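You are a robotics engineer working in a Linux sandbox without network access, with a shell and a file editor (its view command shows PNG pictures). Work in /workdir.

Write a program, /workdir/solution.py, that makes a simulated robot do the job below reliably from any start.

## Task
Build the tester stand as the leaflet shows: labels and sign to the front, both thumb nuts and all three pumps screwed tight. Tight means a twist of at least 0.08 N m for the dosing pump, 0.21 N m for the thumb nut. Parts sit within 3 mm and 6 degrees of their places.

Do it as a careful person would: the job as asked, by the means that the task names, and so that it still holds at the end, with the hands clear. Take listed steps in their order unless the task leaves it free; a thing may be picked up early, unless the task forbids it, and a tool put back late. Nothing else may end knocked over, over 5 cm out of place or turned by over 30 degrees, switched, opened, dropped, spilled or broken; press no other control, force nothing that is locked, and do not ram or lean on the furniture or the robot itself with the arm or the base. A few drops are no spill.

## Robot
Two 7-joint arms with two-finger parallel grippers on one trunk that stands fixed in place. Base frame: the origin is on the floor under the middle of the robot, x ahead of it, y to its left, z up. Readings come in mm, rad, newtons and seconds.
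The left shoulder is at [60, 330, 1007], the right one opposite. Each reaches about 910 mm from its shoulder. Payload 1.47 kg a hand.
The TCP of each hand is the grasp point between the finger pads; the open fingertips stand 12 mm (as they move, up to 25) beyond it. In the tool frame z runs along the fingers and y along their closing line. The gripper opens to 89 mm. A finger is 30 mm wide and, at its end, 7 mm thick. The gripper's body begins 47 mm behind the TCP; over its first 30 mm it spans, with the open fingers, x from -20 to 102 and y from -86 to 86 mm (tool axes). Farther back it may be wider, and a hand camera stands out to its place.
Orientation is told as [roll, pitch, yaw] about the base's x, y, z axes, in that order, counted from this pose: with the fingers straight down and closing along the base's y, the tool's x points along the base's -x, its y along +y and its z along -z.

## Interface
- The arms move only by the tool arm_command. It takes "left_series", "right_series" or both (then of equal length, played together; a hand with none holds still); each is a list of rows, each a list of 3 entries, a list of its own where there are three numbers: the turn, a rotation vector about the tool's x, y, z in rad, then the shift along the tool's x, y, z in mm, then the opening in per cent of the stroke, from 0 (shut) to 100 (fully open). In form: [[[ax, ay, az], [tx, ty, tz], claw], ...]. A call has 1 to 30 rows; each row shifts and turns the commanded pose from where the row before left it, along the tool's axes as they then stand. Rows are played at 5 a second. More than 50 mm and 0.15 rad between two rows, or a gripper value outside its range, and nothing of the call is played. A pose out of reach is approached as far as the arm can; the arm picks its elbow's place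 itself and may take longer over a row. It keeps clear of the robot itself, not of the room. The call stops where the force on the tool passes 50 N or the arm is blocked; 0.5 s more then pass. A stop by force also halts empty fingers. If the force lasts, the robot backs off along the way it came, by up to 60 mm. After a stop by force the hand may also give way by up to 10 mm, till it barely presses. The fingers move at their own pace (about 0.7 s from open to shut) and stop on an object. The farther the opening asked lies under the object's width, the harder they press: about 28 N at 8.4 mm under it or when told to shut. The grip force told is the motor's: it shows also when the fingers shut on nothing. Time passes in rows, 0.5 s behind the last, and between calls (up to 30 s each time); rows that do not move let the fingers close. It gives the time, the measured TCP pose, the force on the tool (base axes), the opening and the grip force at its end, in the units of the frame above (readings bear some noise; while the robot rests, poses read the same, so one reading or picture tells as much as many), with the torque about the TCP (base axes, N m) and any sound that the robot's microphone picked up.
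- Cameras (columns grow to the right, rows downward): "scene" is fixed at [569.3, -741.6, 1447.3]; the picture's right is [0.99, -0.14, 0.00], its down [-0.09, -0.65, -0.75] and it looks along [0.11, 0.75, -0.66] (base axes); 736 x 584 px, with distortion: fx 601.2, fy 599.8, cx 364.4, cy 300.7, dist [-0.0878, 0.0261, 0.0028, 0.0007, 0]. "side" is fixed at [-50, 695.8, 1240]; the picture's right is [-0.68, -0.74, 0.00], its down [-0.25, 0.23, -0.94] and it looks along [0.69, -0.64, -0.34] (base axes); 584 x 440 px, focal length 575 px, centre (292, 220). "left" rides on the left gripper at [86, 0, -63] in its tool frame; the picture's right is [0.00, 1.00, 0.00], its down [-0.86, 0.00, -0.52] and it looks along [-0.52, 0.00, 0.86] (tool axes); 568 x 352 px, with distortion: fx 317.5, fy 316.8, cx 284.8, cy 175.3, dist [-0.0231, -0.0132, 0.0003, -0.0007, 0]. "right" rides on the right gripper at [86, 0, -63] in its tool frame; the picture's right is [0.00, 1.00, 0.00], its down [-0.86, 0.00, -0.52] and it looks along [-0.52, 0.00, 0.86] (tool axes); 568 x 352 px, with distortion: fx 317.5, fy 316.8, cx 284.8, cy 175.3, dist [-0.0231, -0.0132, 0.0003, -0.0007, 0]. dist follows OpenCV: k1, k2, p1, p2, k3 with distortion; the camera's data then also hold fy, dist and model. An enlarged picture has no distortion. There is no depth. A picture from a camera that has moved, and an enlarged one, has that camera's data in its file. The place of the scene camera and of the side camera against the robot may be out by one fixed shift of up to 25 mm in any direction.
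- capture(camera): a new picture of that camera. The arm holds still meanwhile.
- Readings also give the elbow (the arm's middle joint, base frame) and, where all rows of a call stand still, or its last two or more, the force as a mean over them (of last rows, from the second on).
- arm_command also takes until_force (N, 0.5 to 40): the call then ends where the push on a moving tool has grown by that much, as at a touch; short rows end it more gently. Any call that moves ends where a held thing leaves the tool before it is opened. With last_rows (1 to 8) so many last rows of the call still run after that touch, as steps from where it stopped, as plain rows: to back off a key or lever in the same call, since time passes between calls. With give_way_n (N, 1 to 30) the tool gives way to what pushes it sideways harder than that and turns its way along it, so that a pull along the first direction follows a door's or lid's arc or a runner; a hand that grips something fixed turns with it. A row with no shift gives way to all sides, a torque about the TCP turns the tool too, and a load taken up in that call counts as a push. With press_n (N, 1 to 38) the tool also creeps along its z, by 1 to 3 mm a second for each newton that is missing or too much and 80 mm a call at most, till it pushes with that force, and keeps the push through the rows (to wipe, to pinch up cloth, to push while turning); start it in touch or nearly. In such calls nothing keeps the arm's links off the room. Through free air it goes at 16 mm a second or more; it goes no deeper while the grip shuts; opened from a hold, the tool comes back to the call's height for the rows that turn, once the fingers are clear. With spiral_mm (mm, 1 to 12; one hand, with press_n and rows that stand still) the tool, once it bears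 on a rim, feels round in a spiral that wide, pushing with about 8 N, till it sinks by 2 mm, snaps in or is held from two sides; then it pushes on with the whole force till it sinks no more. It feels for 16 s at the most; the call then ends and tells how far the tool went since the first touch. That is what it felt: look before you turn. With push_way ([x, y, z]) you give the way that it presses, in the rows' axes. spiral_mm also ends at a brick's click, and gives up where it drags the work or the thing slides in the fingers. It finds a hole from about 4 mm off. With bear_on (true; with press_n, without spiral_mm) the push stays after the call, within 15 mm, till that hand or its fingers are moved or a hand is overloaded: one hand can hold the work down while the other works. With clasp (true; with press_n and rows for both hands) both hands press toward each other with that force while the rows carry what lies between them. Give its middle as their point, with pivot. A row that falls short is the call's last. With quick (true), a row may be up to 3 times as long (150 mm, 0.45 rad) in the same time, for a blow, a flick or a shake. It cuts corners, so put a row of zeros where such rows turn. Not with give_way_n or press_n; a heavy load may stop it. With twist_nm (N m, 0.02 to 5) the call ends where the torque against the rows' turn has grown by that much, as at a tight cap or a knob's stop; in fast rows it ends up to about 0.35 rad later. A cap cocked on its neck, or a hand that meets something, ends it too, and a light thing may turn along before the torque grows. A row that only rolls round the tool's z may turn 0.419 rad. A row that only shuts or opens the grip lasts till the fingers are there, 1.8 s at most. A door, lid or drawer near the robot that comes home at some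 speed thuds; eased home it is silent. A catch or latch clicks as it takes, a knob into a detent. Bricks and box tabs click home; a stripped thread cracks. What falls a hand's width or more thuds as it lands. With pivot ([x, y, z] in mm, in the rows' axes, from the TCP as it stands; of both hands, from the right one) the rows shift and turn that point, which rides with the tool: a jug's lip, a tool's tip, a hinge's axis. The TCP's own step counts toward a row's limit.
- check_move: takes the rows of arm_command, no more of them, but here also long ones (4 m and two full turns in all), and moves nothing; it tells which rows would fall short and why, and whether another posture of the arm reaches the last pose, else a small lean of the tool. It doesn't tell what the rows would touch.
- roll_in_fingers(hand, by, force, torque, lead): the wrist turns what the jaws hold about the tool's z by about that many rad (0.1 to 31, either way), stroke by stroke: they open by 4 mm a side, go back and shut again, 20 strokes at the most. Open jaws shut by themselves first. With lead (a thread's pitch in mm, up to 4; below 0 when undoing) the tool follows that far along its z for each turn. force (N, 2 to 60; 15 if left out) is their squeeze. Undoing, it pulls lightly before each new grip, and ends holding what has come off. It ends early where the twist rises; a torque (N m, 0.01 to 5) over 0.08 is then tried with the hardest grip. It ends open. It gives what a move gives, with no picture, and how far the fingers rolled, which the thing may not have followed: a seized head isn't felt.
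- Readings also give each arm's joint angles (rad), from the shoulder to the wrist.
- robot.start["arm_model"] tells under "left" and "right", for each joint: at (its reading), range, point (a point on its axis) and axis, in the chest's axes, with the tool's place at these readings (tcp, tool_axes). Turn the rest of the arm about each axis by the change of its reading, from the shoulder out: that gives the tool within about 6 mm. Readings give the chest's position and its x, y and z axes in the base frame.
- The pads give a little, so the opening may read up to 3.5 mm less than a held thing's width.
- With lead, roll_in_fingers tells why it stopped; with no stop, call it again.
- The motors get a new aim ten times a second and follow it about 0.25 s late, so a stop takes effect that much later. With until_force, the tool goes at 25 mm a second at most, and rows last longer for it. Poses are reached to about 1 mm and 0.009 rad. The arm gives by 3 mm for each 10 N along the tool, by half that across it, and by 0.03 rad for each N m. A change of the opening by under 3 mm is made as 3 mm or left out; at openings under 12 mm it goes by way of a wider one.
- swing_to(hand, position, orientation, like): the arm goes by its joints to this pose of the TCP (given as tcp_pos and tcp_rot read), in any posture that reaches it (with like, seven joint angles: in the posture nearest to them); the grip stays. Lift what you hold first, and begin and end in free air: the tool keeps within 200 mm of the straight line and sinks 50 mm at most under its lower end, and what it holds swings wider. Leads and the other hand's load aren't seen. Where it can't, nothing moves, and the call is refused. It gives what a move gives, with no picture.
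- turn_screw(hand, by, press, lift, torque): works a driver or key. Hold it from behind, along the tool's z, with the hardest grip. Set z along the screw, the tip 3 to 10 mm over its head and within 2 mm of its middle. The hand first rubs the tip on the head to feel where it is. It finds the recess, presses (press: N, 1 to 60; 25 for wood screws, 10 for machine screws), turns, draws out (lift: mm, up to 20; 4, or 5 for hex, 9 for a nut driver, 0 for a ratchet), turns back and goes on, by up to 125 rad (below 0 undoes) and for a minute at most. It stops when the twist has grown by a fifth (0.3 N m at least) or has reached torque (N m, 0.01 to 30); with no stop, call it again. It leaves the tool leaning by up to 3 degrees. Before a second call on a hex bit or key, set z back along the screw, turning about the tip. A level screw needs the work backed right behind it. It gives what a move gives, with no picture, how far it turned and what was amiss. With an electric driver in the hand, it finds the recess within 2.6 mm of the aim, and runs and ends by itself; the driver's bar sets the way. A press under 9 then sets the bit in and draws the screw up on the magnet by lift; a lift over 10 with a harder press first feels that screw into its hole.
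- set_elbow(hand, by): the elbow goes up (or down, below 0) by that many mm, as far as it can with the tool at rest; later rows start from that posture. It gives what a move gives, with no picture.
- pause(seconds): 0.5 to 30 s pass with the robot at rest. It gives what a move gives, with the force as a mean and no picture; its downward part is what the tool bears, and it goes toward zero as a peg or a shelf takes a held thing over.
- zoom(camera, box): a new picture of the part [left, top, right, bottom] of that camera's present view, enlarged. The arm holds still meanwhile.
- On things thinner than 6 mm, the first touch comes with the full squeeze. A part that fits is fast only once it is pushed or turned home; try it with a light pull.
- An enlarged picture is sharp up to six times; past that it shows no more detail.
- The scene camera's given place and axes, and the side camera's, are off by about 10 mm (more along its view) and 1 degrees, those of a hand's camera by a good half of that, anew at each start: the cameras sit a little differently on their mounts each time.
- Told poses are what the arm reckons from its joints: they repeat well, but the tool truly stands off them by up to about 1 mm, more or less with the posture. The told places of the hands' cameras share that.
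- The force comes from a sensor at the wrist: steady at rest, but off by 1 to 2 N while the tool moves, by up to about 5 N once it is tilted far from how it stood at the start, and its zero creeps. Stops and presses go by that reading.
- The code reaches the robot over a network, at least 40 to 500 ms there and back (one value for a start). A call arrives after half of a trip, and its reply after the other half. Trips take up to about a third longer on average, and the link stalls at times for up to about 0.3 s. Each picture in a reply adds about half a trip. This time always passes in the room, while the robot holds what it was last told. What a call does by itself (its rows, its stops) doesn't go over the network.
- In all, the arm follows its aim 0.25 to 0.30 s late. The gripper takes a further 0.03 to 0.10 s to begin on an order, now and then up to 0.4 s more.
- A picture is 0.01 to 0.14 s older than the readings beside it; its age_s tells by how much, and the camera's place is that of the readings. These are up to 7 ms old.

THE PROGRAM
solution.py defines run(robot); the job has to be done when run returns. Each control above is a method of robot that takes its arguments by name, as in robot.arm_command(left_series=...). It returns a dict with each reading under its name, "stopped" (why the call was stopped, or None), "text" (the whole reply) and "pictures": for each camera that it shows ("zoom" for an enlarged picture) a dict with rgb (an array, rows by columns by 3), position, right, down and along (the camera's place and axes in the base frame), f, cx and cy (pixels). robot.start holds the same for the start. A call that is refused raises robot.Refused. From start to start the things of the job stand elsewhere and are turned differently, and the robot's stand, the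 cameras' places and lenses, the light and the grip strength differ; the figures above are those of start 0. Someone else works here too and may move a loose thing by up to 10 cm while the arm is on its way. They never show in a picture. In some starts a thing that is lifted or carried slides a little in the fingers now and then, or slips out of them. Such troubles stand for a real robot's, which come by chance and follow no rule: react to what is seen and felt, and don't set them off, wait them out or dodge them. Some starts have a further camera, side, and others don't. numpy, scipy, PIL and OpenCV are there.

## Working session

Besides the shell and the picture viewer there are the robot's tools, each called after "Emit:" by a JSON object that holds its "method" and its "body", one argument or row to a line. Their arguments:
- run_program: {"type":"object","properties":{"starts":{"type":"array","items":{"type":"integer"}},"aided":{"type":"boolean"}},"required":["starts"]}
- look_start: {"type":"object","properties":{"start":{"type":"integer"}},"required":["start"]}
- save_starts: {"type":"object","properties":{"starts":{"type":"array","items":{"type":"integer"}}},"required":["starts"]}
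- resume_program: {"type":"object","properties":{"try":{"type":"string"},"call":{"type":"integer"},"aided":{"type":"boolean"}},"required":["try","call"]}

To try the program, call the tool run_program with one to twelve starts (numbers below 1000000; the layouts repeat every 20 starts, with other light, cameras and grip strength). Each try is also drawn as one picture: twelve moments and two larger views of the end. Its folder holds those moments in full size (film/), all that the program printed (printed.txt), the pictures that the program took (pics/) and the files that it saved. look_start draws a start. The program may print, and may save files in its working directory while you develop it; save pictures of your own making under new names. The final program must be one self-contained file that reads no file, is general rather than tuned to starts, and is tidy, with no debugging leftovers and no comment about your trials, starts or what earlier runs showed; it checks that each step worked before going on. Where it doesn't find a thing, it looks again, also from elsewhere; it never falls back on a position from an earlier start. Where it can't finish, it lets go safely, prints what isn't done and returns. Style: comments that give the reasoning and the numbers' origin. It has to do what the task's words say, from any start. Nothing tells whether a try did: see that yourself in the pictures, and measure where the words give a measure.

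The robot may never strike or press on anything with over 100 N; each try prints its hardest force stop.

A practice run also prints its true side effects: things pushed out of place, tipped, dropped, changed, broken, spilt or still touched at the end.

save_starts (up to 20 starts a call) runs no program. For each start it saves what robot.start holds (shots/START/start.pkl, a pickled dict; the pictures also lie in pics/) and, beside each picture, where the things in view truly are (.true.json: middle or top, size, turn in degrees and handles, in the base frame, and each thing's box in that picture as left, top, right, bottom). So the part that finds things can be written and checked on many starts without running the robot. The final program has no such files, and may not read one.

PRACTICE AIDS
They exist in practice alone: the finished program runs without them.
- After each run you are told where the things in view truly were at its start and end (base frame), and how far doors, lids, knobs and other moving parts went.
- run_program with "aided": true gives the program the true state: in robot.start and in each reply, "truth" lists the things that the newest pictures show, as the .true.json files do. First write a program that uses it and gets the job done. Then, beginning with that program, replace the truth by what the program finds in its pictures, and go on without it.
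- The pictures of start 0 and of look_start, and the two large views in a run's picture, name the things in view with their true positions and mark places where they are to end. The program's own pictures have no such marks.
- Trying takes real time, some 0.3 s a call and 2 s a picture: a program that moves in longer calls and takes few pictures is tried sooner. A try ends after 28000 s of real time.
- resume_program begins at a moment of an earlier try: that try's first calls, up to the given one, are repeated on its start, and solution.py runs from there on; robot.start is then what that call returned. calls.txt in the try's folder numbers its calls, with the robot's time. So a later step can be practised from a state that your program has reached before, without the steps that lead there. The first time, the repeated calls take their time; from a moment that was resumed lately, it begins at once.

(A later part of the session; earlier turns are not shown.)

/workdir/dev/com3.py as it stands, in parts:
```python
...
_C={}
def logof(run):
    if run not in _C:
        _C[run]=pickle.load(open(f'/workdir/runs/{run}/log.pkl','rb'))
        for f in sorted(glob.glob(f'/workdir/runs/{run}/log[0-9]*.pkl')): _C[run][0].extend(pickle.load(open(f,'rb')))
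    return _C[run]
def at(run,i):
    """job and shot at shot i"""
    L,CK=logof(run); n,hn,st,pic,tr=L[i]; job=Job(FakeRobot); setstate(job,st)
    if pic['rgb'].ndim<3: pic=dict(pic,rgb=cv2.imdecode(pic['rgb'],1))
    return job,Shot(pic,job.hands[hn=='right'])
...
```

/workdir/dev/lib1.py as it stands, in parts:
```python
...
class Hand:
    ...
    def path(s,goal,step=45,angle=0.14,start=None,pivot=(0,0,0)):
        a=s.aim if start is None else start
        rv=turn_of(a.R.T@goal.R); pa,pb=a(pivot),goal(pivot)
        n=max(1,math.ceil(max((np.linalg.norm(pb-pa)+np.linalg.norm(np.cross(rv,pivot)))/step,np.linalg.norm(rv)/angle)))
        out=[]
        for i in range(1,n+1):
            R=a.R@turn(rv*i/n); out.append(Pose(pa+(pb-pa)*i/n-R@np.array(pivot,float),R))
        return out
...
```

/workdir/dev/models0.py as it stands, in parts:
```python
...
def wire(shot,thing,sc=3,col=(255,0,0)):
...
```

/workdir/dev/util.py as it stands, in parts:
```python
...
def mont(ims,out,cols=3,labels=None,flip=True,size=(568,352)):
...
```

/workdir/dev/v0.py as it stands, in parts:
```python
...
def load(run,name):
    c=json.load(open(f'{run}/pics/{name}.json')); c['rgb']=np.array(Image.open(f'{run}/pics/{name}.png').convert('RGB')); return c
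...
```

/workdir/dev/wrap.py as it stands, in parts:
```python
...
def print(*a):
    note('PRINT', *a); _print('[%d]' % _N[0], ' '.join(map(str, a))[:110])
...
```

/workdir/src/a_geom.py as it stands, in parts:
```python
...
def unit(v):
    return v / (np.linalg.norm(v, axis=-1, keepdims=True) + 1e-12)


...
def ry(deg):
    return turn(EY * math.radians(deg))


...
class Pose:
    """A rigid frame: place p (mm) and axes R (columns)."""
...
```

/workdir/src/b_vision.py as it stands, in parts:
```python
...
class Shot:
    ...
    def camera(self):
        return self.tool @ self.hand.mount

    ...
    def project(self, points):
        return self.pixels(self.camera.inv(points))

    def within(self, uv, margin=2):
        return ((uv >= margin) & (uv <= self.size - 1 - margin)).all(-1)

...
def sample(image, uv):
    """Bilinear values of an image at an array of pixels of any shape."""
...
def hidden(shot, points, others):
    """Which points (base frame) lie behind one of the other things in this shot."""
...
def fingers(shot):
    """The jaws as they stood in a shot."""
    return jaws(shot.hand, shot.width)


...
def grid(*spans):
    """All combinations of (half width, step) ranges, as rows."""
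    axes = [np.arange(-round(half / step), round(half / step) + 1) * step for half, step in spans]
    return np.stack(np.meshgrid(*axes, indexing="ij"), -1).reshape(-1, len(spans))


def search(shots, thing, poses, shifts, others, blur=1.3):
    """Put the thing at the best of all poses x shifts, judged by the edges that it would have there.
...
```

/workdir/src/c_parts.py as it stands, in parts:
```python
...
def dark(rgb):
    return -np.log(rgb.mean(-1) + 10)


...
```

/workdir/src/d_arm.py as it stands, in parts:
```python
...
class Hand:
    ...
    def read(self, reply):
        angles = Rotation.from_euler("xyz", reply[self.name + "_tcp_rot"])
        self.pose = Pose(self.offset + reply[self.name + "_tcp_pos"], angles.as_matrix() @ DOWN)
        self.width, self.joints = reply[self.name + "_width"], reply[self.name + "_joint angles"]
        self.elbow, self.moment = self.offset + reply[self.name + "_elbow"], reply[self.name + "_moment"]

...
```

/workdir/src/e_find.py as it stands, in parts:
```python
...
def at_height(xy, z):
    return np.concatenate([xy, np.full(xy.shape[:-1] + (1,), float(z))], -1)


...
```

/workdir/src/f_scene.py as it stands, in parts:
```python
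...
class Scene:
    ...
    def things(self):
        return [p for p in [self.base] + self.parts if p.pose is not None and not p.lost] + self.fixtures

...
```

Emit:
{"method": "run_program", "body": {
  "starts": [154,155,156,157,158,159,160,161,162,163,164,165]
}}

```text
start 154: the program ran to its end; ended at 1237 s after 503 calls; force stops 0; side effects: none; picture: runs/082_start154/film.png
truly, at the start (base frame, mm): tester bottle middle [592.0, 315.0, 792.0], turned -90.0 degrees; tester bottle middle [554.0, 396.0, 792.0], turned -131.0 degrees; tester bottle middle [561.0, 223.0, 792.0], turned -71.0 degrees; locking plate middle [685.0, 330.0, 758.0], turned -90.0 degrees; drip tray middle [653.0, -332.0, 749.0], turned -94.0 degrees; tester sign middle [770.0, 290.0, 841.0], turned -90.0 degrees; dosing pump middle [748.0, -230.0, 812.0], turned -90.0 degrees; dosing pump middle [748.0, -300.0, 812.0], turned -90.0 degrees; dosing pump middle [748.0, -370.0, 812.0], turned -90.0 degrees; thumb nut middle [589.0, -239.0, 748.0], turned -58.0 degrees; thumb nut middle [539.0, -298.0, 748.0], turned -91.0 degrees; tester stand base middle [700.0, 0.0, 801.0], turned -90.0 degrees
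truly, at the end (base frame, mm): tester bottle middle [710.0, 72.0, 806.0], turned -91.0 degrees; tester bottle middle [710.0, 0.0, 806.0], turned -91.0 degrees; tester bottle middle [710.0, -72.0, 806.0], turned -92.0 degrees; locking plate middle [710.0, 0.0, 839.0], turned -90.0 degrees; drip tray middle [659.0, 1.0, 763.0], turned -90.0 degrees; tester sign middle [759.0, 0.0, 849.0], turned -90.0 degrees; dosing pump middle [703.0, 72.0, 827.0], turned -91.0 degrees; dosing pump middle [703.0, 0.0, 827.0], turned -91.0 degrees; dosing pump middle [703.0, -72.0, 827.0], turned -92.0 degrees; thumb nut middle [710.0, 126.0, 850.0], turned -98.0 degrees; thumb nut middle [710.0, -126.0, 850.0], turned -111.0 degrees
[127] trouble: the thumb nut is not where it was
[502] The stand is built.
calls 503 shots 72 wall 1409

start 155: the program ran to its end; ended at 1505 s after 633 calls; force stops 0; side effects: none; picture: runs/082_start155/film.png
truly, at the start (base frame, mm): tester bottle middle [586.0, 317.0, 792.0], turned -107.0 degrees; tester bottle middle [552.0, 394.0, 792.0], turned -83.0 degrees; tester bottle middle [563.0, 150.0, 792.0], turned -84.0 degrees; locking plate middle [685.0, 330.0, 758.0], turned -90.0 degrees; drip tray middle [678.0, -286.0, 749.0], turned -92.0 degrees; tester sign middle [770.0, 290.0, 841.0], turned -90.0 degrees; dosing pump middle [748.0, -230.0, 812.0], turned -90.0 degrees; dosing pump middle [748.0, -300.0, 812.0], turned -90.0 degrees; dosing pump middle [748.0, -370.0, 812.0], turned -90.0 degrees; thumb nut middle [532.0, -169.0, 748.0], turned -125.0 degrees; thumb nut middle [598.0, -239.0, 748.0], turned -72.0 degrees; tester stand base middle [700.0, 0.0, 801.0], turned -90.0 degrees
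truly, at the end (base frame, mm): tester bottle middle [710.0, 72.0, 806.0], turned -92.0 degrees; tester bottle middle [710.0, 0.0, 806.0], turned -91.0 degrees; tester bottle middle [710.0, -72.0, 806.0], turned -92.0 degrees; locking plate middle [709.0, -1.0, 839.0], turned -90.0 degrees; drip tray middle [659.0, -1.0, 763.0], turned -90.0 degrees; tester sign middle [757.0, -1.0, 849.0], turned -90.0 degrees; dosing pump middle [703.0, 72.0, 827.0], turned -92.0 degrees; dosing pump middle [703.0, 0.0, 827.0], turned -92.0 degrees; dosing pump middle [703.0, -72.0, 827.0], turned -92.0 degrees; thumb nut middle [710.0, 126.0, 850.0], turned 40.0 degrees; thumb nut middle [710.0, -126.0, 850.0], turned -80.0 degrees
[185] trouble: the left hand stopped: stopped in row 5 (left hand): the held thing left the tool; the commanded pose
[605] trouble: the sign has slid in the fingers
[632] The stand is built.
calls 633 shots 85 wall 1734

start 156: the program ran to its end; ended at 2098 s after 819 calls; force stops 0; side effects: none; picture: runs/082_start156/film.png
truly, at the start (base frame, mm): tester bottle middle [578.0, 288.0, 792.0], turned -100.0 degrees; tester bottle middle [595.0, 357.0, 792.0], turned -98.0 degrees; tester bottle middle [583.0, 154.0, 792.0], turned -88.0 degrees; locking plate middle [685.0, 330.0, 758.0], turned -90.0 degrees; drip tray middle [680.0, -269.0, 749.0], turned -89.0 degrees; tester sign middle [770.0, 290.0, 841.0], turned -90.0 degrees; dosing pump middle [748.0, -230.0, 812.0], turned -90.0 degrees; dosing pump middle [748.0, -300.0, 812.0], turned -90.0 degrees; dosing pump middle [748.0, -370.0, 812.0], turned -90.0 degrees; thumb nut middle [541.0, -176.0, 748.0], turned -105.0 degrees; thumb nut middle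 [581.0, -315.0, 748.0], turned -68.0 degrees; tester stand base middle [700.0, 0.0, 801.0], turned -90.0 degrees
truly, at the end (base frame, mm): tester bottle middle [710.0, 72.0, 806.0], turned -92.0 degrees; tester bottle middle [710.0, 0.0, 806.0], turned -92.0 degrees; tester bottle middle [710.0, -72.0, 806.0], turned -92.0 degrees; locking plate middle [711.0, -1.0, 839.0], turned -90.0 degrees; drip tray middle [659.0, 0.0, 763.0], turned -90.0 degrees; tester sign middle [757.0, 0.0, 849.0], turned -90.0 degrees; dosing pump middle [703.0, 71.0, 827.0], turned -87.0 degrees; dosing pump middle [703.0, 0.0, 827.0], turned -91.0 degrees; dosing pump middle [703.0, -72.0, 827.0], turned -93.0 degrees; thumb nut middle [710.0, 126.0, 850.0], turned -121.0 degrees; thumb nut middle [710.0, -126.0, 850.0], turned -99.0 degrees
[818] The stand is built.
calls 819 shots 107 wall 2349

start 157: the program ran to its end; ended at 1125 s after 520 calls; force stops 0; side effects: none; picture: runs/082_start157/film.png
truly, at the start (base frame, mm): tester bottle middle [595.0, 301.0, 792.0], turned -98.0 degrees; tester bottle middle [594.0, 372.0, 792.0], turned -114.0 degrees; tester bottle middle [558.0, 213.0, 792.0], turned -78.0 degrees; locking plate middle [685.0, 330.0, 758.0], turned -90.0 degrees; drip tray middle [620.0, -292.0, 749.0], turned -93.0 degrees; tester sign middle [770.0, 290.0, 841.0], turned -90.0 degrees; dosing pump middle [748.0, -230.0, 812.0], turned -90.0 degrees; dosing pump middle [748.0, -300.0, 812.0], turned -90.0 degrees; dosing pump middle [748.0, -370.0, 812.0], turned -90.0 degrees; thumb nut middle [541.0, -251.0, 748.0], turned -91.0 degrees; thumb nut middle [555.0, -326.0, 748.0], turned -90.0 degrees
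truly, at the end (base frame, mm): tester bottle middle [710.0, 72.0, 806.0], turned -92.0 degrees; tester bottle middle [710.0, 0.0, 806.0], turned -92.0 degrees; tester bottle middle [710.0, -72.0, 806.0], turned -92.0 degrees; locking plate middle [711.0, -1.0, 839.0], turned -90.0 degrees; drip tray middle [659.0, 1.0, 763.0], turned 90.0 degrees; tester sign middle [757.0, -1.0, 849.0], turned -90.0 degrees; dosing pump middle [704.0, 72.0, 827.0], turned -91.0 degrees; dosing pump middle [703.0, 0.0, 827.0], turned -91.0 degrees; dosing pump middle [703.0, -72.0, 827.0], turned -91.0 degrees; thumb nut middle [711.0, 126.0, 850.0], turned -119.0 degrees; thumb nut middle [710.0, -126.0, 850.0], turned -104.0 degrees
[32] trouble: the right hand stopped: stopped in row 5 (right hand): the held thing left the tool; the commanded po
[519] The stand is built.
calls 520 shots 71 wall 1326

start 158: the program ran to its end; ended at 691 s after 229 calls; force stops 0; side effects: none; picture: runs/082_start158/film.png
truly, at the start (base frame, mm): tester bottle middle [576.0, 302.0, 792.0], turned -68.0 degrees; tester bottle middle [596.0, 429.0, 792.0], turned -122.0 degrees; tester bottle middle [544.0, 205.0, 792.0], turned -102.0 degrees; locking plate middle [685.0, 330.0, 758.0], turned -90.0 degrees; drip tray middle [676.0, -307.0, 749.0], turned -82.0 degrees; tester sign middle [770.0, 290.0, 841.0], turned -90.0 degrees; dosing pump middle [748.0, -230.0, 812.0], turned -90.0 degrees; dosing pump middle [748.0, -300.0, 812.0], turned -90.0 degrees; dosing pump middle [748.0, -370.0, 812.0], turned -90.0 degrees; thumb nut middle [580.0, -207.0, 748.0], turned -108.0 degrees; thumb nut middle [555.0, -351.0, 748.0], turned -68.0 degrees
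truly, at the end (base frame, mm): 
[35] trouble: the right hand stopped: stopped in row 15 (right hand): the held thing left the tool; the commanded p
[58] trouble: the fingers met something above the drip tray
[77] trouble: the fingers met something above the drip tray
[97] trouble: the fingers met something above the drip tray
[120] trouble: the fingers met something above the drip tray
[142] trouble: the fingers met something above the drip tray
[162] trouble: the fingers met something above the drip tray
[183] trouble: the fingers met something above the drip tray
[206] trouble: the fingers met something above the drip tray
[227] trouble: the fingers met something above the drip tray
[228] Given up: the drip tray could not be fitted. Not done: drip tray, orange bottle, yellow bottle, green bottle, 
calls 229 shots 66 wall 729

start 159: the program ran to its end; ended at 1178 s after 527 calls; force stops 0; side effects: none; picture: runs/082_start159/film.png
truly, at the start (base frame, mm): tester bottle middle [609.0, 311.0, 792.0], turned -79.0 degrees; tester bottle middle [599.0, 441.0, 792.0], turned -114.0 degrees; tester bottle middle [590.0, 154.0, 792.0], turned -82.0 degrees; locking plate middle [685.0, 330.0, 758.0], turned -90.0 degrees; drip tray middle [662.0, -338.0, 749.0], turned -93.0 degrees; tester sign middle [770.0, 290.0, 841.0], turned -90.0 degrees; dosing pump middle [748.0, -230.0, 812.0], turned -90.0 degrees; dosing pump middle [748.0, -300.0, 812.0], turned -90.0 degrees; dosing pump middle [748.0, -370.0, 812.0], turned -90.0 degrees; thumb nut middle [558.0, -125.0, 748.0], turned -60.0 degrees; thumb nut middle [575.0, -294.0, 748.0], turned -75.0 degrees
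truly, at the end (base frame, mm): tester bottle middle [710.0, 72.0, 806.0], turned -92.0 degrees; tester bottle middle [710.0, 0.0, 806.0], turned -91.0 degrees; tester bottle middle [710.0, -72.0, 806.0], turned -92.0 degrees; locking plate middle [711.0, 0.0, 839.0], turned -90.0 degrees; drip tray middle [660.0, 0.0, 763.0], turned -90.0 degrees; tester sign middle [757.0, 0.0, 849.0], turned -90.0 degrees; dosing pump middle [704.0, 72.0, 827.0], turned -93.0 degrees; dosing pump middle [703.0, 0.0, 827.0], turned -88.0 degrees; dosing pump middle [703.0, -72.0, 827.0], turned -93.0 degrees; thumb nut middle [711.0, 126.0, 850.0], turned -80.0 degrees; thumb nut middle [710.0, -126.0, 850.0], turned -94.0 degrees
[183] trouble: the thumb nut is not where it was
[198] trouble: the thumb nut is not where it was
[526] The stand is built.
calls 527 shots 74 wall 1371

start 160: the program ran to its end; ended at 1268 s after 565 calls; force stops 0; side effects: none; picture: runs/082_start160/film.png
truly, at the start (base frame, mm): tester bottle middle [586.0, 307.0, 792.0], turned -70.0 degrees; tester bottle middle [567.0, 406.0, 792.0], turned -103.0 degrees; tester bottle middle [568.0, 216.0, 792.0], turned -81.0 degrees; locking plate middle [685.0, 330.0, 758.0], turned -90.0 degrees; drip tray middle [638.0, -281.0, 749.0], turned -87.0 degrees; tester sign middle [770.0, 290.0, 841.0], turned -90.0 degrees; dosing pump middle [748.0, -230.0, 812.0], turned -90.0 degrees; dosing pump middle [748.0, -300.0, 812.0], turned -90.0 degrees; dosing pump middle [748.0, -370.0, 812.0], turned -90.0 degrees; thumb nut middle [558.0, -235.0, 748.0], turned -74.0 degrees; thumb nut middle [586.0, -297.0, 748.0], turned -90.0 degrees
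truly, at the end (base frame, mm): tester bottle middle [710.0, 72.0, 806.0], turned -92.0 degrees; tester bottle middle [710.0, 0.0, 806.0], turned -92.0 degrees; tester bottle middle [710.0, -72.0, 806.0], turned -92.0 degrees; locking plate middle [711.0, -1.0, 839.0], turned -90.0 degrees; drip tray middle [660.0, 1.0, 763.0], turned -90.0 degrees; tester sign middle [757.0, 0.0, 849.0], turned -90.0 degrees; dosing pump middle [703.0, 72.0, 827.0], turned -90.0 degrees; dosing pump middle [703.0, 0.0, 827.0], turned -91.0 degrees; dosing pump middle [703.0, -72.0, 827.0], turned -92.0 degrees; thumb nut middle [710.0, 126.0, 850.0], turned -77.0 degrees; thumb nut middle [710.0, -126.0, 850.0], turned -122.0 degrees
[505] trouble: the sign stopped 14.8 mm above its seat
[564] The stand is built.
calls 565 shots 78 wall 1545

start 161: the program ran to its end; ended at 1100 s after 510 calls; force stops 0; side effects: none; picture: runs/082_start161/film.png
truly, at the start (base frame, mm): tester bottle middle [608.0, 303.0, 792.0], turned -88.0 degrees; tester bottle middle [572.0, 406.0, 792.0], turned -137.0 degrees; tester bottle middle [577.0, 151.0, 792.0], turned -111.0 degrees; locking plate middle [685.0, 330.0, 758.0], turned -90.0 degrees; drip tray middle [664.0, -268.0, 749.0], turned -91.0 degrees; tester sign middle [770.0, 290.0, 841.0], turned -90.0 degrees; dosing pump middle [748.0, -230.0, 812.0], turned -90.0 degrees; dosing pump middle [748.0, -300.0, 812.0], turned -90.0 degrees; dosing pump middle [748.0, -370.0, 812.0], turned -90.0 degrees; thumb nut middle [583.0, -94.0, 748.0], turned -74.0 degrees; thumb nut middle [550.0, -201.0, 748.0], turned -91.0 degrees
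truly, at the end (base frame, mm): tester bottle middle [710.0, 72.0, 806.0], turned -91.0 degrees; tester bottle middle [710.0, 0.0, 806.0], turned -91.0 degrees; tester bottle middle [710.0, -72.0, 806.0], turned -91.0 degrees; locking plate middle [710.0, -1.0, 839.0], turned -90.0 degrees; drip tray middle [659.0, 0.0, 763.0], turned -90.0 degrees; tester sign middle [756.0, 0.0, 849.0], turned -90.0 degrees; dosing pump middle [703.0, 72.0, 827.0], turned -92.0 degrees; dosing pump middle [703.0, 0.0, 827.0], turned -91.0 degrees; dosing pump middle [703.0, -72.0, 827.0], turned -92.0 degrees; thumb nut middle [709.0, 126.0, 850.0], turned -94.0 degrees; thumb nut middle [710.0, -126.0, 850.0], turned -120.0 degrees
[509] The stand is built.
calls 510 shots 72 wall 1309

start 162: the program ran to its end; ended at 1100 s after 491 calls; force stops 0; side effects: none; picture: runs/082_start162/film.png
truly, at the start (base frame, mm): tester bottle middle [580.0, 296.0, 792.0], turned -68.0 degrees; tester bottle middle [542.0, 411.0, 792.0], turned -118.0 degrees; tester bottle middle [553.0, 110.0, 792.0], turned -99.0 degrees; locking plate middle [685.0, 330.0, 758.0], turned -90.0 degrees; drip tray middle [615.0, -262.0, 749.0], turned -104.0 degrees; tester sign middle [770.0, 290.0, 841.0], turned -90.0 degrees; dosing pump middle [748.0, -230.0, 812.0], turned -90.0 degrees; dosing pump middle [748.0, -300.0, 812.0], turned -90.0 degrees; dosing pump middle [748.0, -370.0, 812.0], turned -90.0 degrees; thumb nut middle [542.0, -121.0, 748.0], turned -97.0 degrees; thumb nut middle [535.0, -291.0, 748.0], turned -105.0 degrees; tester stand base middle [700.0, 0.0, 801.0], turned -90.0 degrees
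truly, at the end (base frame, mm): tester bottle middle [710.0, 72.0, 806.0], turned -92.0 degrees; tester bottle middle [710.0, 0.0, 806.0], turned -92.0 degrees; tester bottle middle [710.0, -72.0, 806.0], turned -92.0 degrees; locking plate middle [710.0, -1.0, 839.0], turned -90.0 degrees; drip tray middle [659.0, 0.0, 763.0], turned -90.0 degrees; tester sign middle [758.0, -1.0, 849.0], turned -90.0 degrees; dosing pump middle [703.0, 72.0, 827.0], turned -92.0 degrees; dosing pump middle [703.0, 0.0, 827.0], turned -92.0 degrees; dosing pump middle [703.0, -72.0, 827.0], turned -91.0 degrees; thumb nut middle [710.0, 126.0, 850.0], turned -125.0 degrees; thumb nut middle [709.0, -126.0, 850.0], turned -126.0 degrees
[490] The stand is built.
calls 491 shots 65 wall 1321

start 163: the program ran to its end; ended at 1202 s after 505 calls; force stops 0; side effects: none; picture: runs/082_start163/film.png
truly, at the start (base frame, mm): tester bottle middle [586.0, 312.0, 792.0], turned -93.0 degrees; tester bottle middle [540.0, 410.0, 792.0], turned -113.0 degrees; tester bottle middle [560.0, 209.0, 792.0], turned -81.0 degrees; locking plate middle [685.0, 330.0, 758.0], turned -90.0 degrees; drip tray middle [611.0, -264.0, 749.0], turned -87.0 degrees; tester sign middle [770.0, 290.0, 841.0], turned -90.0 degrees; dosing pump middle [748.0, -230.0, 812.0], turned -90.0 degrees; dosing pump middle [748.0, -300.0, 812.0], turned -90.0 degrees; dosing pump middle [748.0, -370.0, 812.0], turned -90.0 degrees; thumb nut middle [548.0, -218.0, 748.0], turned -116.0 degrees; thumb nut middle [543.0, -270.0, 748.0], turned -105.0 degrees; tester stand base middle [700.0, 0.0, 801.0], turned -90.0 degrees
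truly, at the end (base frame, mm): tester bottle middle [710.0, 72.0, 806.0], turned -92.0 degrees; tester bottle middle [710.0, 0.0, 806.0], turned -91.0 degrees; tester bottle middle [710.0, -72.0, 806.0], turned -92.0 degrees; locking plate middle [710.0, 0.0, 839.0], turned -90.0 degrees; drip tray middle [659.0, 1.0, 763.0], turned -90.0 degrees; tester sign middle [757.0, 0.0, 849.0], turned -90.0 degrees; dosing pump middle [703.0, 72.0, 827.0], turned -92.0 degrees; dosing pump middle [703.0, 0.0, 827.0], turned -93.0 degrees; dosing pump middle [703.0, -72.0, 827.0], turned -92.0 degrees; thumb nut middle [710.0, 126.0, 850.0], turned -141.0 degrees; thumb nut middle [710.0, -126.0, 850.0], turned -134.0 degrees
[504] The stand is built.
calls 505 shots 65 wall 1414

start 164: the program ran to its end; ended at 1130 s after 477 calls; force stops 0; side effects: none; picture: runs/082_start164/film.png
truly, at the start (base frame, mm): tester bottle middle [574.0, 296.0, 792.0], turned -74.0 degrees; tester bottle middle [609.0, 414.0, 792.0], turned -105.0 degrees; tester bottle middle [559.0, 200.0, 792.0], turned -104.0 degrees; locking plate middle [685.0, 330.0, 758.0], turned -90.0 degrees; drip tray middle [651.0, -296.0, 749.0], turned -89.0 degrees; tester sign middle [770.0, 290.0, 841.0], turned -90.0 degrees; dosing pump middle [748.0, -230.0, 812.0], turned -90.0 degrees; dosing pump middle [748.0, -300.0, 812.0], turned -90.0 degrees; dosing pump middle [748.0, -370.0, 812.0], turned -90.0 degrees; thumb nut middle [549.0, -212.0, 748.0], turned -61.0 degrees; thumb nut middle [577.0, -282.0, 748.0], turned -76.0 degrees; tester stand base middle [700.0, 0.0, 801.0], turned -90.0 degrees
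truly, at the end (base frame, mm): tester bottle middle [710.0, 72.0, 806.0], turned -92.0 degrees; tester bottle middle [710.0, 0.0, 806.0], turned -92.0 degrees; tester bottle middle [710.0, -72.0, 806.0], turned -92.0 degrees; locking plate middle [710.0, -1.0, 839.0], turned -90.0 degrees; drip tray middle [659.0, 0.0, 763.0], turned -90.0 degrees; tester sign middle [755.0, 0.0, 849.0], turned -90.0 degrees; dosing pump middle [703.0, 72.0, 827.0], turned -92.0 degrees; dosing pump middle [703.0, 0.0, 827.0], turned -92.0 degrees; dosing pump middle [703.0, -72.0, 827.0], turned -93.0 degrees; thumb nut middle [710.0, 126.0, 850.0], turned -84.0 degrees; thumb nut middle [710.0, -126.0, 850.0], turned -98.0 degrees
[476] The stand is built.
calls 477 shots 64 wall 1331

start 165: the program ran to its end; ended at 1121 s after 493 calls; force stops 0; side effects: none; picture: runs/082_start165/film.png
truly, at the start (base frame, mm): tester bottle middle [570.0, 307.0, 792.0], turned -83.0 degrees; tester bottle middle [571.0, 402.0, 792.0], turned -112.0 degrees; tester bottle middle [555.0, 98.0, 792.0], turned -59.0 degrees; locking plate middle [685.0, 330.0, 758.0], turned -90.0 degrees; drip tray middle [676.0, -271.0, 749.0], turned -96.0 degrees; tester sign middle [770.0, 290.0, 841.0], turned -90.0 degrees; dosing pump middle [748.0, -230.0, 812.0], turned -90.0 degrees; dosing pump middle [748.0, -300.0, 812.0], turned -90.0 degrees; dosing pump middle [748.0, -370.0, 812.0], turned -90.0 degrees; thumb nut middle [541.0, -252.0, 748.0], turned -67.0 degrees; thumb nut middle [594.0, -183.0, 748.0], turned -85.0 degrees; tester stand base middle [700.0, 0.0, 801.0], turned -90.0 degrees
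truly, at the end (base frame, mm): tester bottle middle [710.0, 71.0, 806.0], turned -92.0 degrees; tester bottle middle [710.0, -1.0, 806.0], turned -92.0 degrees; tester bottle middle [710.0, -73.0, 806.0], turned -92.0 degrees; locking plate middle [710.0, -1.0, 839.0], turned -90.0 degrees; drip tray middle [659.0, 0.0, 763.0], turned -90.0 degrees; tester sign middle [758.0, -1.0, 849.0], turned -90.0 degrees; dosing pump middle [703.0, 72.0, 827.0], turned -93.0 degrees; dosing pump middle [703.0, 0.0, 827.0], turned -92.0 degrees; dosing pump middle [703.0, -72.0, 827.0], turned -93.0 degrees; thumb nut middle [710.0, -127.0, 850.0], turned -96.0 degrees; thumb nut middle [710.0, 125.0, 850.0], turned -109.0 degrees
[492] The stand is built.
calls 493 shots 67 wall 1333
```

```bash
cd /workdir && dev/T 082_start158 28 80 | grep -v cand | cut -c1-190; grep -E 'found|plan' runs/082_start158/trace.txt | cut -c1-170
```

```text
28 r n=15  (654.6, -277.6, 840.0; yaw -82.3, tilt 0.3) F[0.1 0.  0.4] w=88.9
29 capt r shot 11
30 r n=1  (654.4, -277.6, 840.3; yaw -82.3, tilt 0.3) F[0.  0.  0.3] w=14.8
31 r n=2  (654.4, -279.2, 828.0; yaw -82.3, tilt 0.1) F[0.  0.  0.3] w=14.8
32 r n=16 {'until_force': 4.0} (654.2, -280.2, 772.0; yaw -81.9, tilt 0.1) F[0.2 0.2 0.1] w=14.8
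33 r n=1  (654.2, -280.3, 772.2; yaw -81.9, tilt 0.1) F[0.1 0.1 0.3] w=2.9
34 r n=5 {'until_force': 12.0} (653.9, -279.2, 785.5; yaw -82.4, tilt 0.2) F[ 0.2  0.  -0.4] w=2.9
35 r n=18  (608.6, 31.3, 823.2; yaw -89.8, tilt 0.3) F[0.4 0.  0. ] w=0.0 STOP row 15 (right hand): the held thing left the tool; the commanded pose is now the measured one
   # PRINT trouble: the right hand stopped: row 15 (right hand): the held thing left the tool; the commanded pose is now the measured one
36 r n=2  (608.5, 31.3, 823.2; yaw -89.8, tilt 0.3) F[0.1 0.  0.4] w=0.0
37 r n=1  (608.5, 31.3, 823.2; yaw -89.8, tilt 0.3) F[-0.1  0.   0.4] w=14.8
38 r n=6  (607.9, 30.9, 893.3; yaw -89.8, tilt 0.3) F[0.  0.1 0.2] w=14.8
   # ==== LOCATE 0 drip tray call 38 shot 12
39 r n=13  (497.1, 4.6, 995.6; yaw -0.1, tilt 4.0) F[-0.1  0.   0.1] w=88.9
40 capt r shot 12
41 r n=25  (480.7, -400.1, 1023.2; yaw -179.9, tilt 0.3) F[ 0.  -0.1  0.3] w=88.9
42 l n=12  (643.5, 68.5, 991.9; yaw -100.0, tilt 5.9) F[0.1 0.  0.2] w=88.9
43 capt l shot 13
44 l n=28  (552.4, -90.8, 900.6; yaw 60.0, tilt 4.0) F[0.  0.  0.4] w=88.9
45 capt l shot 14
46 l n=30  (557.3, -5.7, 900.4; yaw -81.7, tilt 4.1) F[0.  0.2 0.3] w=88.9
47 l n=4  (558.2, 3.2, 900.0; yaw -59.6, tilt 3.8) F[-0.3 -0.2  0.2] w=88.9
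48 capt l shot 15
49 l n=18  (480.5, 400.4, 1022.1; yaw 179.8, tilt 0.2) F[-0.1  0.   0.1] w=88.9
50 r n=10  (633.3, -60.3, 894.9; yaw 170.0, tilt 3.9) F[-0.1 -0.1 -0.3] w=88.9
51 capt r shot 16
   # found drip tray (583.4, -45.4, 741.0; yaw 0.3, tilt 0.1) [ 0. -0.  1.]
   # plan drip tray right grip (-17.0, 32.0, 32.5; yaw -90.0, tilt 0.0) tool (566.3, -13.5, 773.5; yaw -89.7, tilt 0.1) to (659.1, -0.6, 754.5; yaw 0.0, tilt 0.0) (642.0, 31.4, 787.0; yaw -9
52 r n=15  (565.6, -14.3, 842.8; yaw -89.6, tilt 0.1) F[ 0.1 -0.3  0.1] w=88.9
53 capt r shot 17
54 r n=1  (565.8, -14.5, 843.0; yaw -89.7, tilt 0.1) F[ 0.2 -0.3  0. ] w=14.3
55 r n=2  (564.7, -15.0, 827.4; yaw -89.2, tilt 0.2) F[-0.1 -0.1  0.2] w=14.3
56 r n=15 {'until_force': 4.0} (565.6, -15.0, 782.7; yaw -89.2, tilt 0.1) F[-0.1 -0.1  0.7] w=14.3 STOP row 13 (right hand): touch
57 r n=2  (564.8, -15.4, 784.9; yaw -89.2, tilt 0.1) F[0.2 0.  0.2] w=14.3
58 r n=8 {'until_force': 4.0} (565.5, -15.3, 783.1; yaw -89.2, tilt 0.1) F[ 0.1 -0.3  0.3] w=14.3 STOP row 4 (right hand): touch
   # PRINT trouble: the fingers met something above the drip tray
59 r n=6  (565.1, -15.3, 852.5; yaw -89.2, tilt 0.1) F[ 0.2 -0.2  0.1] w=14.3
   # ==== LOCATE 1 drip tray call 59 shot 18
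60 r n=13  (453.3, -43.3, 996.5; yaw 0.2, tilt 3.9) F[ 0.1 -0.3  0.1] w=88.9
61 capt r shot 18
62 r n=15  (599.0, 20.8, 987.0; yaw -100.3, tilt 6.1) F[0.  0.2 0. ] w=88.9
63 capt r shot 19
64 r n=28  (551.8, -88.7, 897.4; yaw 60.4, tilt 4.0) F[-0.1  0.   0.3] w=88.9
65 capt r shot 20
66 r n=30  (561.0, -2.5, 897.4; yaw -75.0, tilt 4.1) F[0.  0.1 0.1] w=88.9
67 r n=3  (561.4, 3.8, 897.4; yaw -60.0, tilt 4.1) F[0. 0. 0.] w=88.9
68 capt r shot 21
69 r n=19  (634.4, -60.4, 897.4; yaw 169.8, tilt 4.1) F[-0.3  0.   0.2] w=88.9
70 capt r shot 22
   # found drip tray (584.6, -44.4, 741.0; yaw 0.1, tilt 0.2) [0. 0. 1.]
   # plan drip tray right grip (-17.0, 32.0, 32.5; yaw -90.0, tilt 0.0) tool (567.6, -12.3, 773.4; yaw -89.9, tilt 0.2) to (659.1, -0.6, 754.5; yaw 0.0, tilt 0.0) (642.0, 31.4, 787.0; yaw -9
71 r n=15  (566.9, -12.7, 841.4; yaw -89.6, tilt 0.4) F[-0.1  0.   0. ] w=88.9
72 capt r shot 23
73 r n=1  (566.9, -12.6, 841.4; yaw -89.7, tilt 0.4) F[-0.1  0.   0.1] w=14.8
74 r n=2  (564.9, -14.6, 827.7; yaw -89.2, tilt 0.2) F[ 0.3 -0.1  0.2] w=14.8
75 r n=15 {'until_force': 4.0} (565.4, -14.4, 782.8; yaw -89.1, tilt 0.1) F[-0.2  0.2  0.8] w=14.8 STOP row 14 (right hand): touch
76 r n=2  (565.3, -14.7, 784.9; yaw -89.2, tilt 0.2) F[-0.1  0.   0.3] w=14.8
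77 r n=8 {'until_force': 4.0} (565.8, -14.1, 782.7; yaw -89.2, tilt 0.4) F[0.3 0.2 0.7] w=14.8 STOP row 4 (right hand): touch
   # PRINT trouble: the fingers met something above the drip tray
78 r n=6  (565.0, -14.6, 853.0; yaw -89.2, tilt 0.4) F[ 0.3 -0.1 -0.1] w=14.8
   # ==== LOCATE 2 drip tray call 78 shot 24
79 r n=13  (453.8, -42.9, 995.3; yaw 0.0, tilt 3.8) F[ 0.  -0.1  0. ] w=88.4
80 capt r shot 24
   # plan drip tray right grip (-17.0, 32.0, 32.5; yaw -90.0, tilt 0.0) tool (655.6, -278.3, 773.0; yaw -82.2, tilt 0.0) to (659.1, -0.6, 754.5; yaw 0.0, tilt 0.0) (642.0
   # found drip tray (583.4, -45.4, 741.0; yaw 0.3, tilt 0.1) [ 0. -0.  1.]
   # plan drip tray right grip (-17.0, 32.0, 32.5; yaw -90.0, tilt 0.0) tool (566.3, -13.5, 773.5; yaw -89.7, tilt 0.1) to (659.1, -0.6, 754.5; yaw 0.0, tilt 0.0) (642.0,
   # found drip tray (584.6, -44.4, 741.0; yaw 0.1, tilt 0.2) [0. 0. 1.]
   # plan drip tray right grip (-17.0, 32.0, 32.5; yaw -90.0, tilt 0.0) tool (567.6, -12.3, 773.4; yaw -89.9, tilt 0.2) to (659.1, -0.6, 754.5; yaw 0.0, tilt 0.0) (642.0,
   # found drip tray (586.3, -44.6, 740.7; yaw 0.9, tilt 0.5) [0. 0. 1.]
   # plan drip tray left grip (-17.0, 32.0, 32.5; yaw -90.0, tilt 0.0) tool (568.8, -12.6, 772.9; yaw -89.1, tilt 0.5) to (659.1, -0.6, 754.5; yaw 0.0, tilt 0.0) (642.0, 
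   # found drip tray (584.5, -45.6, 741.1; yaw 0.4, tilt 0.2) [ 0. -0.  1.]
   # plan drip tray left grip (-17.0, 32.0, 32.5; yaw -90.0, tilt 0.0) tool (567.3, -13.8, 773.7; yaw -89.6, tilt 0.2) to (659.1, -0.6, 754.5; yaw 0.0, tilt 0.0) (642.0, 
   # found drip tray (584.9, -44.5, 741.1; yaw 1.3, tilt 0.4) [0. 0. 1.]
   # plan drip tray right grip (-17.0, -32.0, 32.5; yaw 90.0, tilt 0.0) tool (568.7, -76.7, 773.8; yaw 91.3, tilt 0.4) to (659.1, -0.6, 754.5; yaw 0.0, tilt 0.0) (642.1, 
   # found drip tray (588.1, -43.6, 741.9; yaw 1.0, tilt 0.2) [0. 0. 1.]
   # plan drip tray right grip (-17.0, -32.0, 32.5; yaw 90.0, tilt 0.0) tool (571.7, -75.8, 774.5; yaw 91.0, tilt 0.2) to (659.1, -0.6, 754.5; yaw 0.0, tilt 0.0) (642.1, 
   # found drip tray (588.8, -44.5, 741.2; yaw 0.6, tilt 0.7) [0. 0. 1.]
   # plan drip tray left grip (-17.0, -32.0, 32.5; yaw 90.0, tilt 0.0) tool (572.2, -76.3, 774.0; yaw 90.6, tilt 0.7) to (659.1, -0.6, 754.5; yaw 0.0, tilt 0.0) (642.1, -
   # found drip tray (588.6, -47.2, 741.3; yaw 1.0, tilt 0.1) [ 0. -0.  1.]
   # plan drip tray left grip (-17.0, -32.0, 32.5; yaw 90.0, tilt 0.0) tool (572.2, -79.5, 773.8; yaw 91.0, tilt 0.1) to (659.1, -0.6, 754.5; yaw 0.0, tilt 0.0) (642.1, -
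   # found drip tray (589.5, -48.0, 741.1; yaw 0.3, tilt 0.2) [0. 0. 1.]
   # plan drip tray right grip (-17.0, 65.0, 32.5; yaw -90.0, tilt 0.0) tool (572.2, 17.0, 773.4; yaw -89.7, tilt 0.2) to (659.1, -0.6, 754.5; yaw 0.0, tilt 0.0) (642.0, 
```

```bash
cd /workdir && cat > /tmp/t2.py <<'E'
exec(open('/workdir/dev/com3.py').read())
ims=[]
for i in (10,13,14,15):
    j,s=at('082_start158',i); ims.append(wire(s,[],sc=2))
mont(ims,'pics/m.png',cols=2,labels=[10,13,14,15],flip=False,size=(852,528))
E
python3 /tmp/t2.py
```

```text
(no output)
```

View /workdir/pics/m.png

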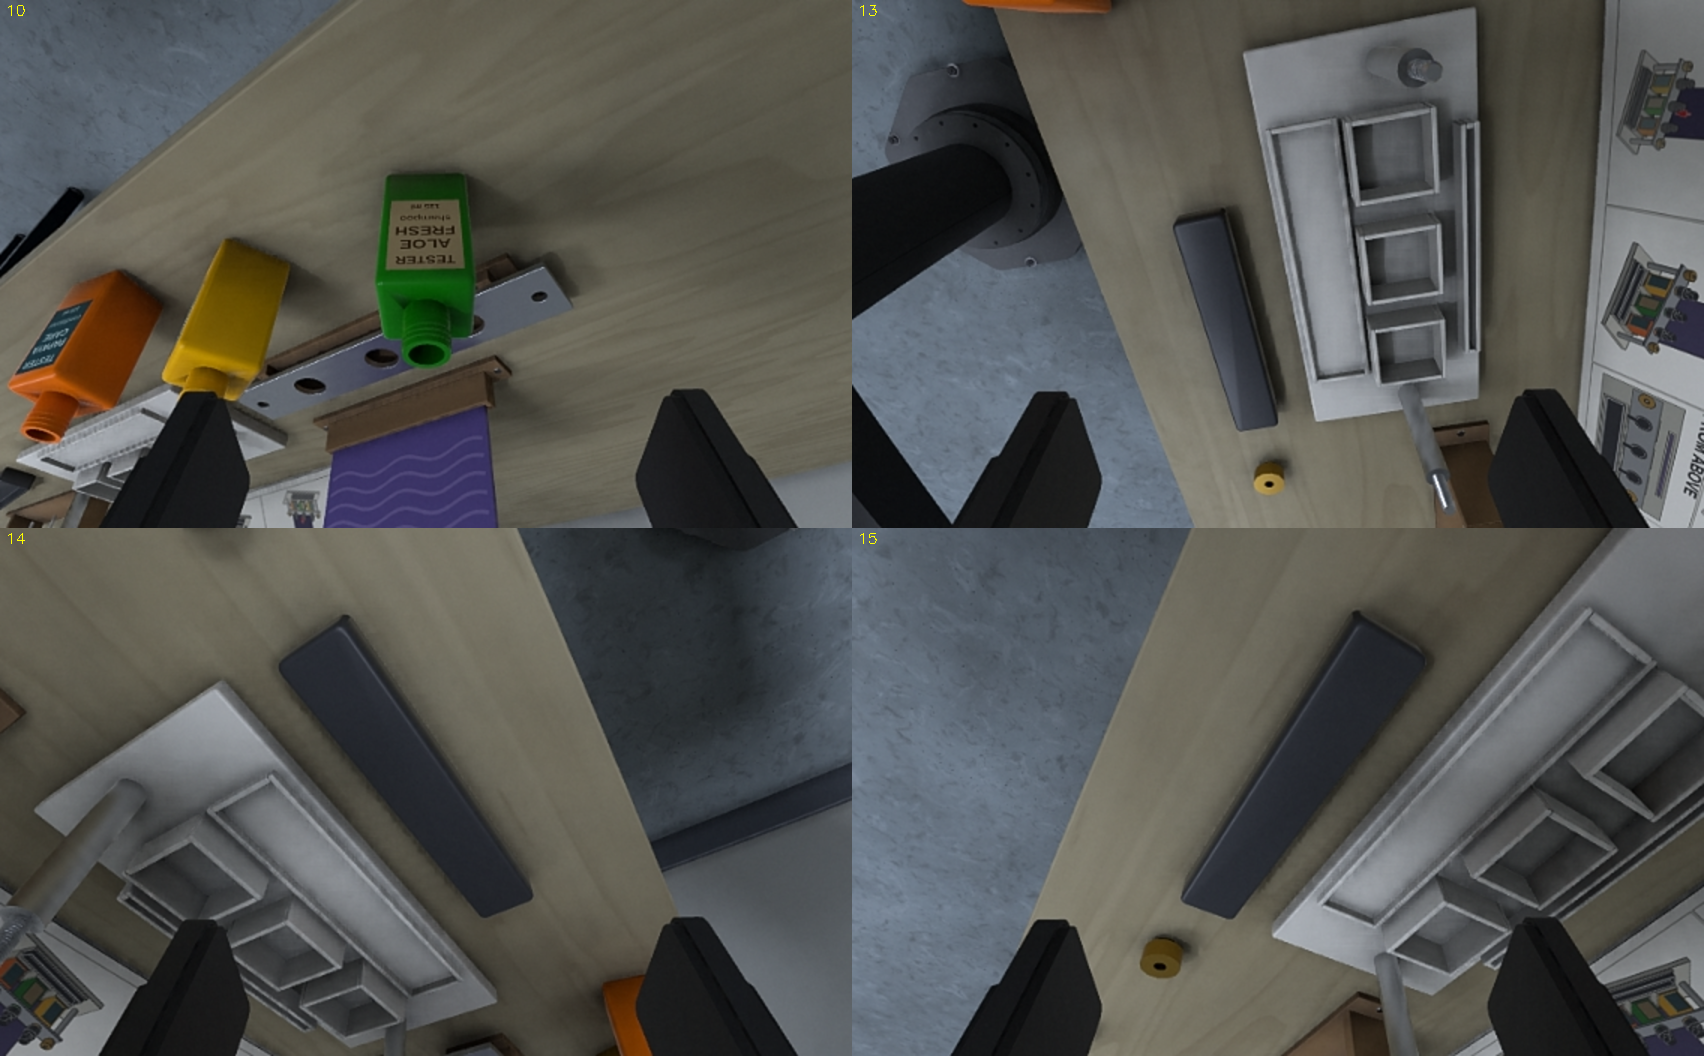

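```bash
cd /workdir && cat > /tmp/t3.py <<'E'
exec(open('/workdir/dev/com3.py').read())
import re,os
def steps(j,s,P):
    tray=j.tray
    face=P(at_height(grid((12,1),(80,2)),18)); facing=unit(s.camera.p-face.mean(0))@P.R[:,2]
    if facing<0.1: return None
    uv=s.project(face); ok=s.within(uv)&~hidden(s,face,[o for o in j.things() if o is not tray]+[fingers(s)])
    v=sample(dark(s.rgb).astype(np.float32),uv).reshape(25,-1); cols=ok.reshape(25,-1).all(0)
    if cols.sum()<10: return None
    p=np.median(v[:,cols],1)
    return 'f%.2f d1 %.2f d2 %.2f'%(facing,np.abs(np.diff(p)).max(),np.abs(p[4:]-2*p[2:-2]+p[:-4]).max())
for d in sorted(glob.glob('/workdir/runs/0[5-8]*')):
    run=os.path.basename(d)
    if not os.path.exists(d+'/trace.txt'): continue
    t=open(d+'/trace.txt').read().split('\n'); last=[]; n=0
    for i,l in enumerate(t):
        m=re.search(r'capt . shot (\d+)',l)
        if m: last.append(int(m.group(1)))
        if l.startswith('   # found drip') and n<3:
            n+=1
            x,y,z,yaw,tilt=map(float,re.findall(r'-?\d+\.\d',l)[:5])
            try:
                L=logof(run)[0]
                if tilt>60:
                    LK=pickle.load(open(d+'/loc.pkl','rb')); nx=[k for k in LK if k[0]>L[last[-1]][0]]
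                    if not nx or run[:3]!='073': continue
                    pose=Pose(*nx[0][1]['parts'][6][0])
                else: pose=Pose(*L[last[-1]+1][2]['parts'][6][0])
            except Exception as e: continue
            out=[]
            for k in last[-3:]:
                j,s=at(run,k)
                for P in (pose,pose@Pose(2*j.tray.middle,ry(180))):
                    r=steps(j,s,P)
                    if r: out.append((('OPEN ' if P.R[0,2]<0 else 'shut ') if tilt>60 else '')+r)
            print(run,'tilt %.0f yaw %.0f'%(pose.tilt,pose.yaw),out)
    _C.clear()
E
python3 /tmp/t3.py
```

```text
051_start116 tilt 0 yaw 2 ['f0.80 d1 0.23 d2 0.56', 'f0.81 d1 0.48 d2 0.99', 'f0.81 d1 0.45 d2 0.68']
068_start144 tilt 0 yaw -179 ['f0.80 d1 0.37 d2 0.74', 'f0.81 d1 0.60 d2 1.25', 'f0.80 d1 0.26 d2 0.30']
073_start201 tilt 0 yaw -2 ['f0.80 d1 0.28 d2 0.64', 'f0.81 d1 0.57 d2 1.13', 'f0.81 d1 0.33 d2 0.43']
073_start202 tilt 24 yaw -174 ['f0.88 d1 0.15 d2 0.16', 'f0.83 d1 0.47 d2 0.50', 'f0.50 d1 0.44 d2 0.68']
073_start203 tilt 0 yaw -170 ['f0.80 d1 0.43 d2 0.78', 'f0.81 d1 0.44 d2 1.31', 'f0.80 d1 0.47 d2 0.71']
073_start213 tilt 90 yaw -174 ['OPEN f0.32 d1 0.05 d2 0.07', 'OPEN f0.19 d1 0.03 d2 0.03', 'shut f0.52 d1 0.05 d2 0.06']
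073_start213 tilt 90 yaw 6 ['OPEN f0.32 d1 0.03 d2 0.04', 'OPEN f0.19 d1 0.04 d2 0.05', 'shut f0.52 d1 0.04 d2 0.06']
073_start213 tilt 90 yaw -173 ['OPEN f0.32 d1 0.03 d2 0.03', 'OPEN f0.19 d1 0.04 d2 0.04', 'shut f0.53 d1 0.04 d2 0.07']
073_start215 tilt 0 yaw 177 ['f0.80 d1 0.20 d2 0.54', 'f0.81 d1 0.42 d2 1.12', 'f0.81 d1 0.30 d2 0.45']
073_start216 tilt 90 yaw -2 ['OPEN f0.23 d1 0.01 d2 0.03', 'OPEN f0.27 d1 0.05 d2 0.07', 'shut f0.55 d1 0.05 d2 0.08']
073_start216 tilt 90 yaw 178 ['OPEN f0.24 d1 0.03 d2 0.05', 'OPEN f0.27 d1 0.06 d2 0.09', 'shut f0.54 d1 0.06 d2 0.11']
073_start216 tilt 90 yaw -2 ['OPEN f0.24 d1 0.03 d2 0.03', 'OPEN f0.27 d1 0.08 d2 0.12', 'shut f0.54 d1 0.06 d2 0.08']
073_start217 tilt 0 yaw -176 ['f0.81 d1 0.28 d2 0.72', 'f0.81 d1 0.52 d2 1.14', 'f0.81 d1 0.41 d2 0.63']
073_start218 tilt 0 yaw -172 ['f0.81 d1 0.34 d2 0.96', 'f0.81 d1 0.52 d2 1.02', 'f0.81 d1 0.44 d2 0.63']
073_start218 tilt 0 yaw -141 ['f0.81 d1 0.38 d2 1.00', 'f0.81 d1 0.15 d2 0.09', 'f0.81 d1 0.50 d2 0.85']
073_start219 tilt 0 yaw 177 ['f0.80 d1 0.18 d2 0.46', 'f0.81 d1 0.45 d2 1.00', 'f0.80 d1 0.24 d2 0.36']
073_start219 tilt 0 yaw -8 ['f0.81 d1 0.14 d2 0.23', 'f0.82 d1 0.38 d2 0.88', 'f0.82 d1 0.26 d2 0.27']
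078_start216 tilt 0 yaw 178 ['f0.80 d1 0.23 d2 0.38', 'f0.80 d1 0.41 d2 1.04', 'f0.81 d1 0.45 d2 0.72']
079_start213 tilt 0 yaw 11 ['f0.80 d1 0.41 d2 0.90', 'f0.80 d1 0.36 d2 0.85', 'f0.80 d1 0.49 d2 0.89']
082_start157 tilt 0 yaw -180 ['f0.80 d1 0.23 d2 0.67', 'f0.81 d1 0.55 d2 1.02', 'f0.80 d1 0.38 d2 0.50']
082_start158 tilt 0 yaw 0 ['f0.80 d1 0.01 d2 0.02', 'f0.80 d1 0.02 d2 0.02', 'f0.80 d1 0.03 d2 0.04']
082_start158 tilt 0 yaw 0 ['f0.80 d1 0.01 d2 0.03', 'f0.81 d1 0.02 d2 0.03', 'f0.81 d1 0.03 d2 0.04']
082_start158 tilt 1 yaw 1 ['f0.80 d1 0.01 d2 0.03', 'f0.81 d1 0.03 d2 0.04', 'f0.81 d1 0.05 d2 0.06']
```

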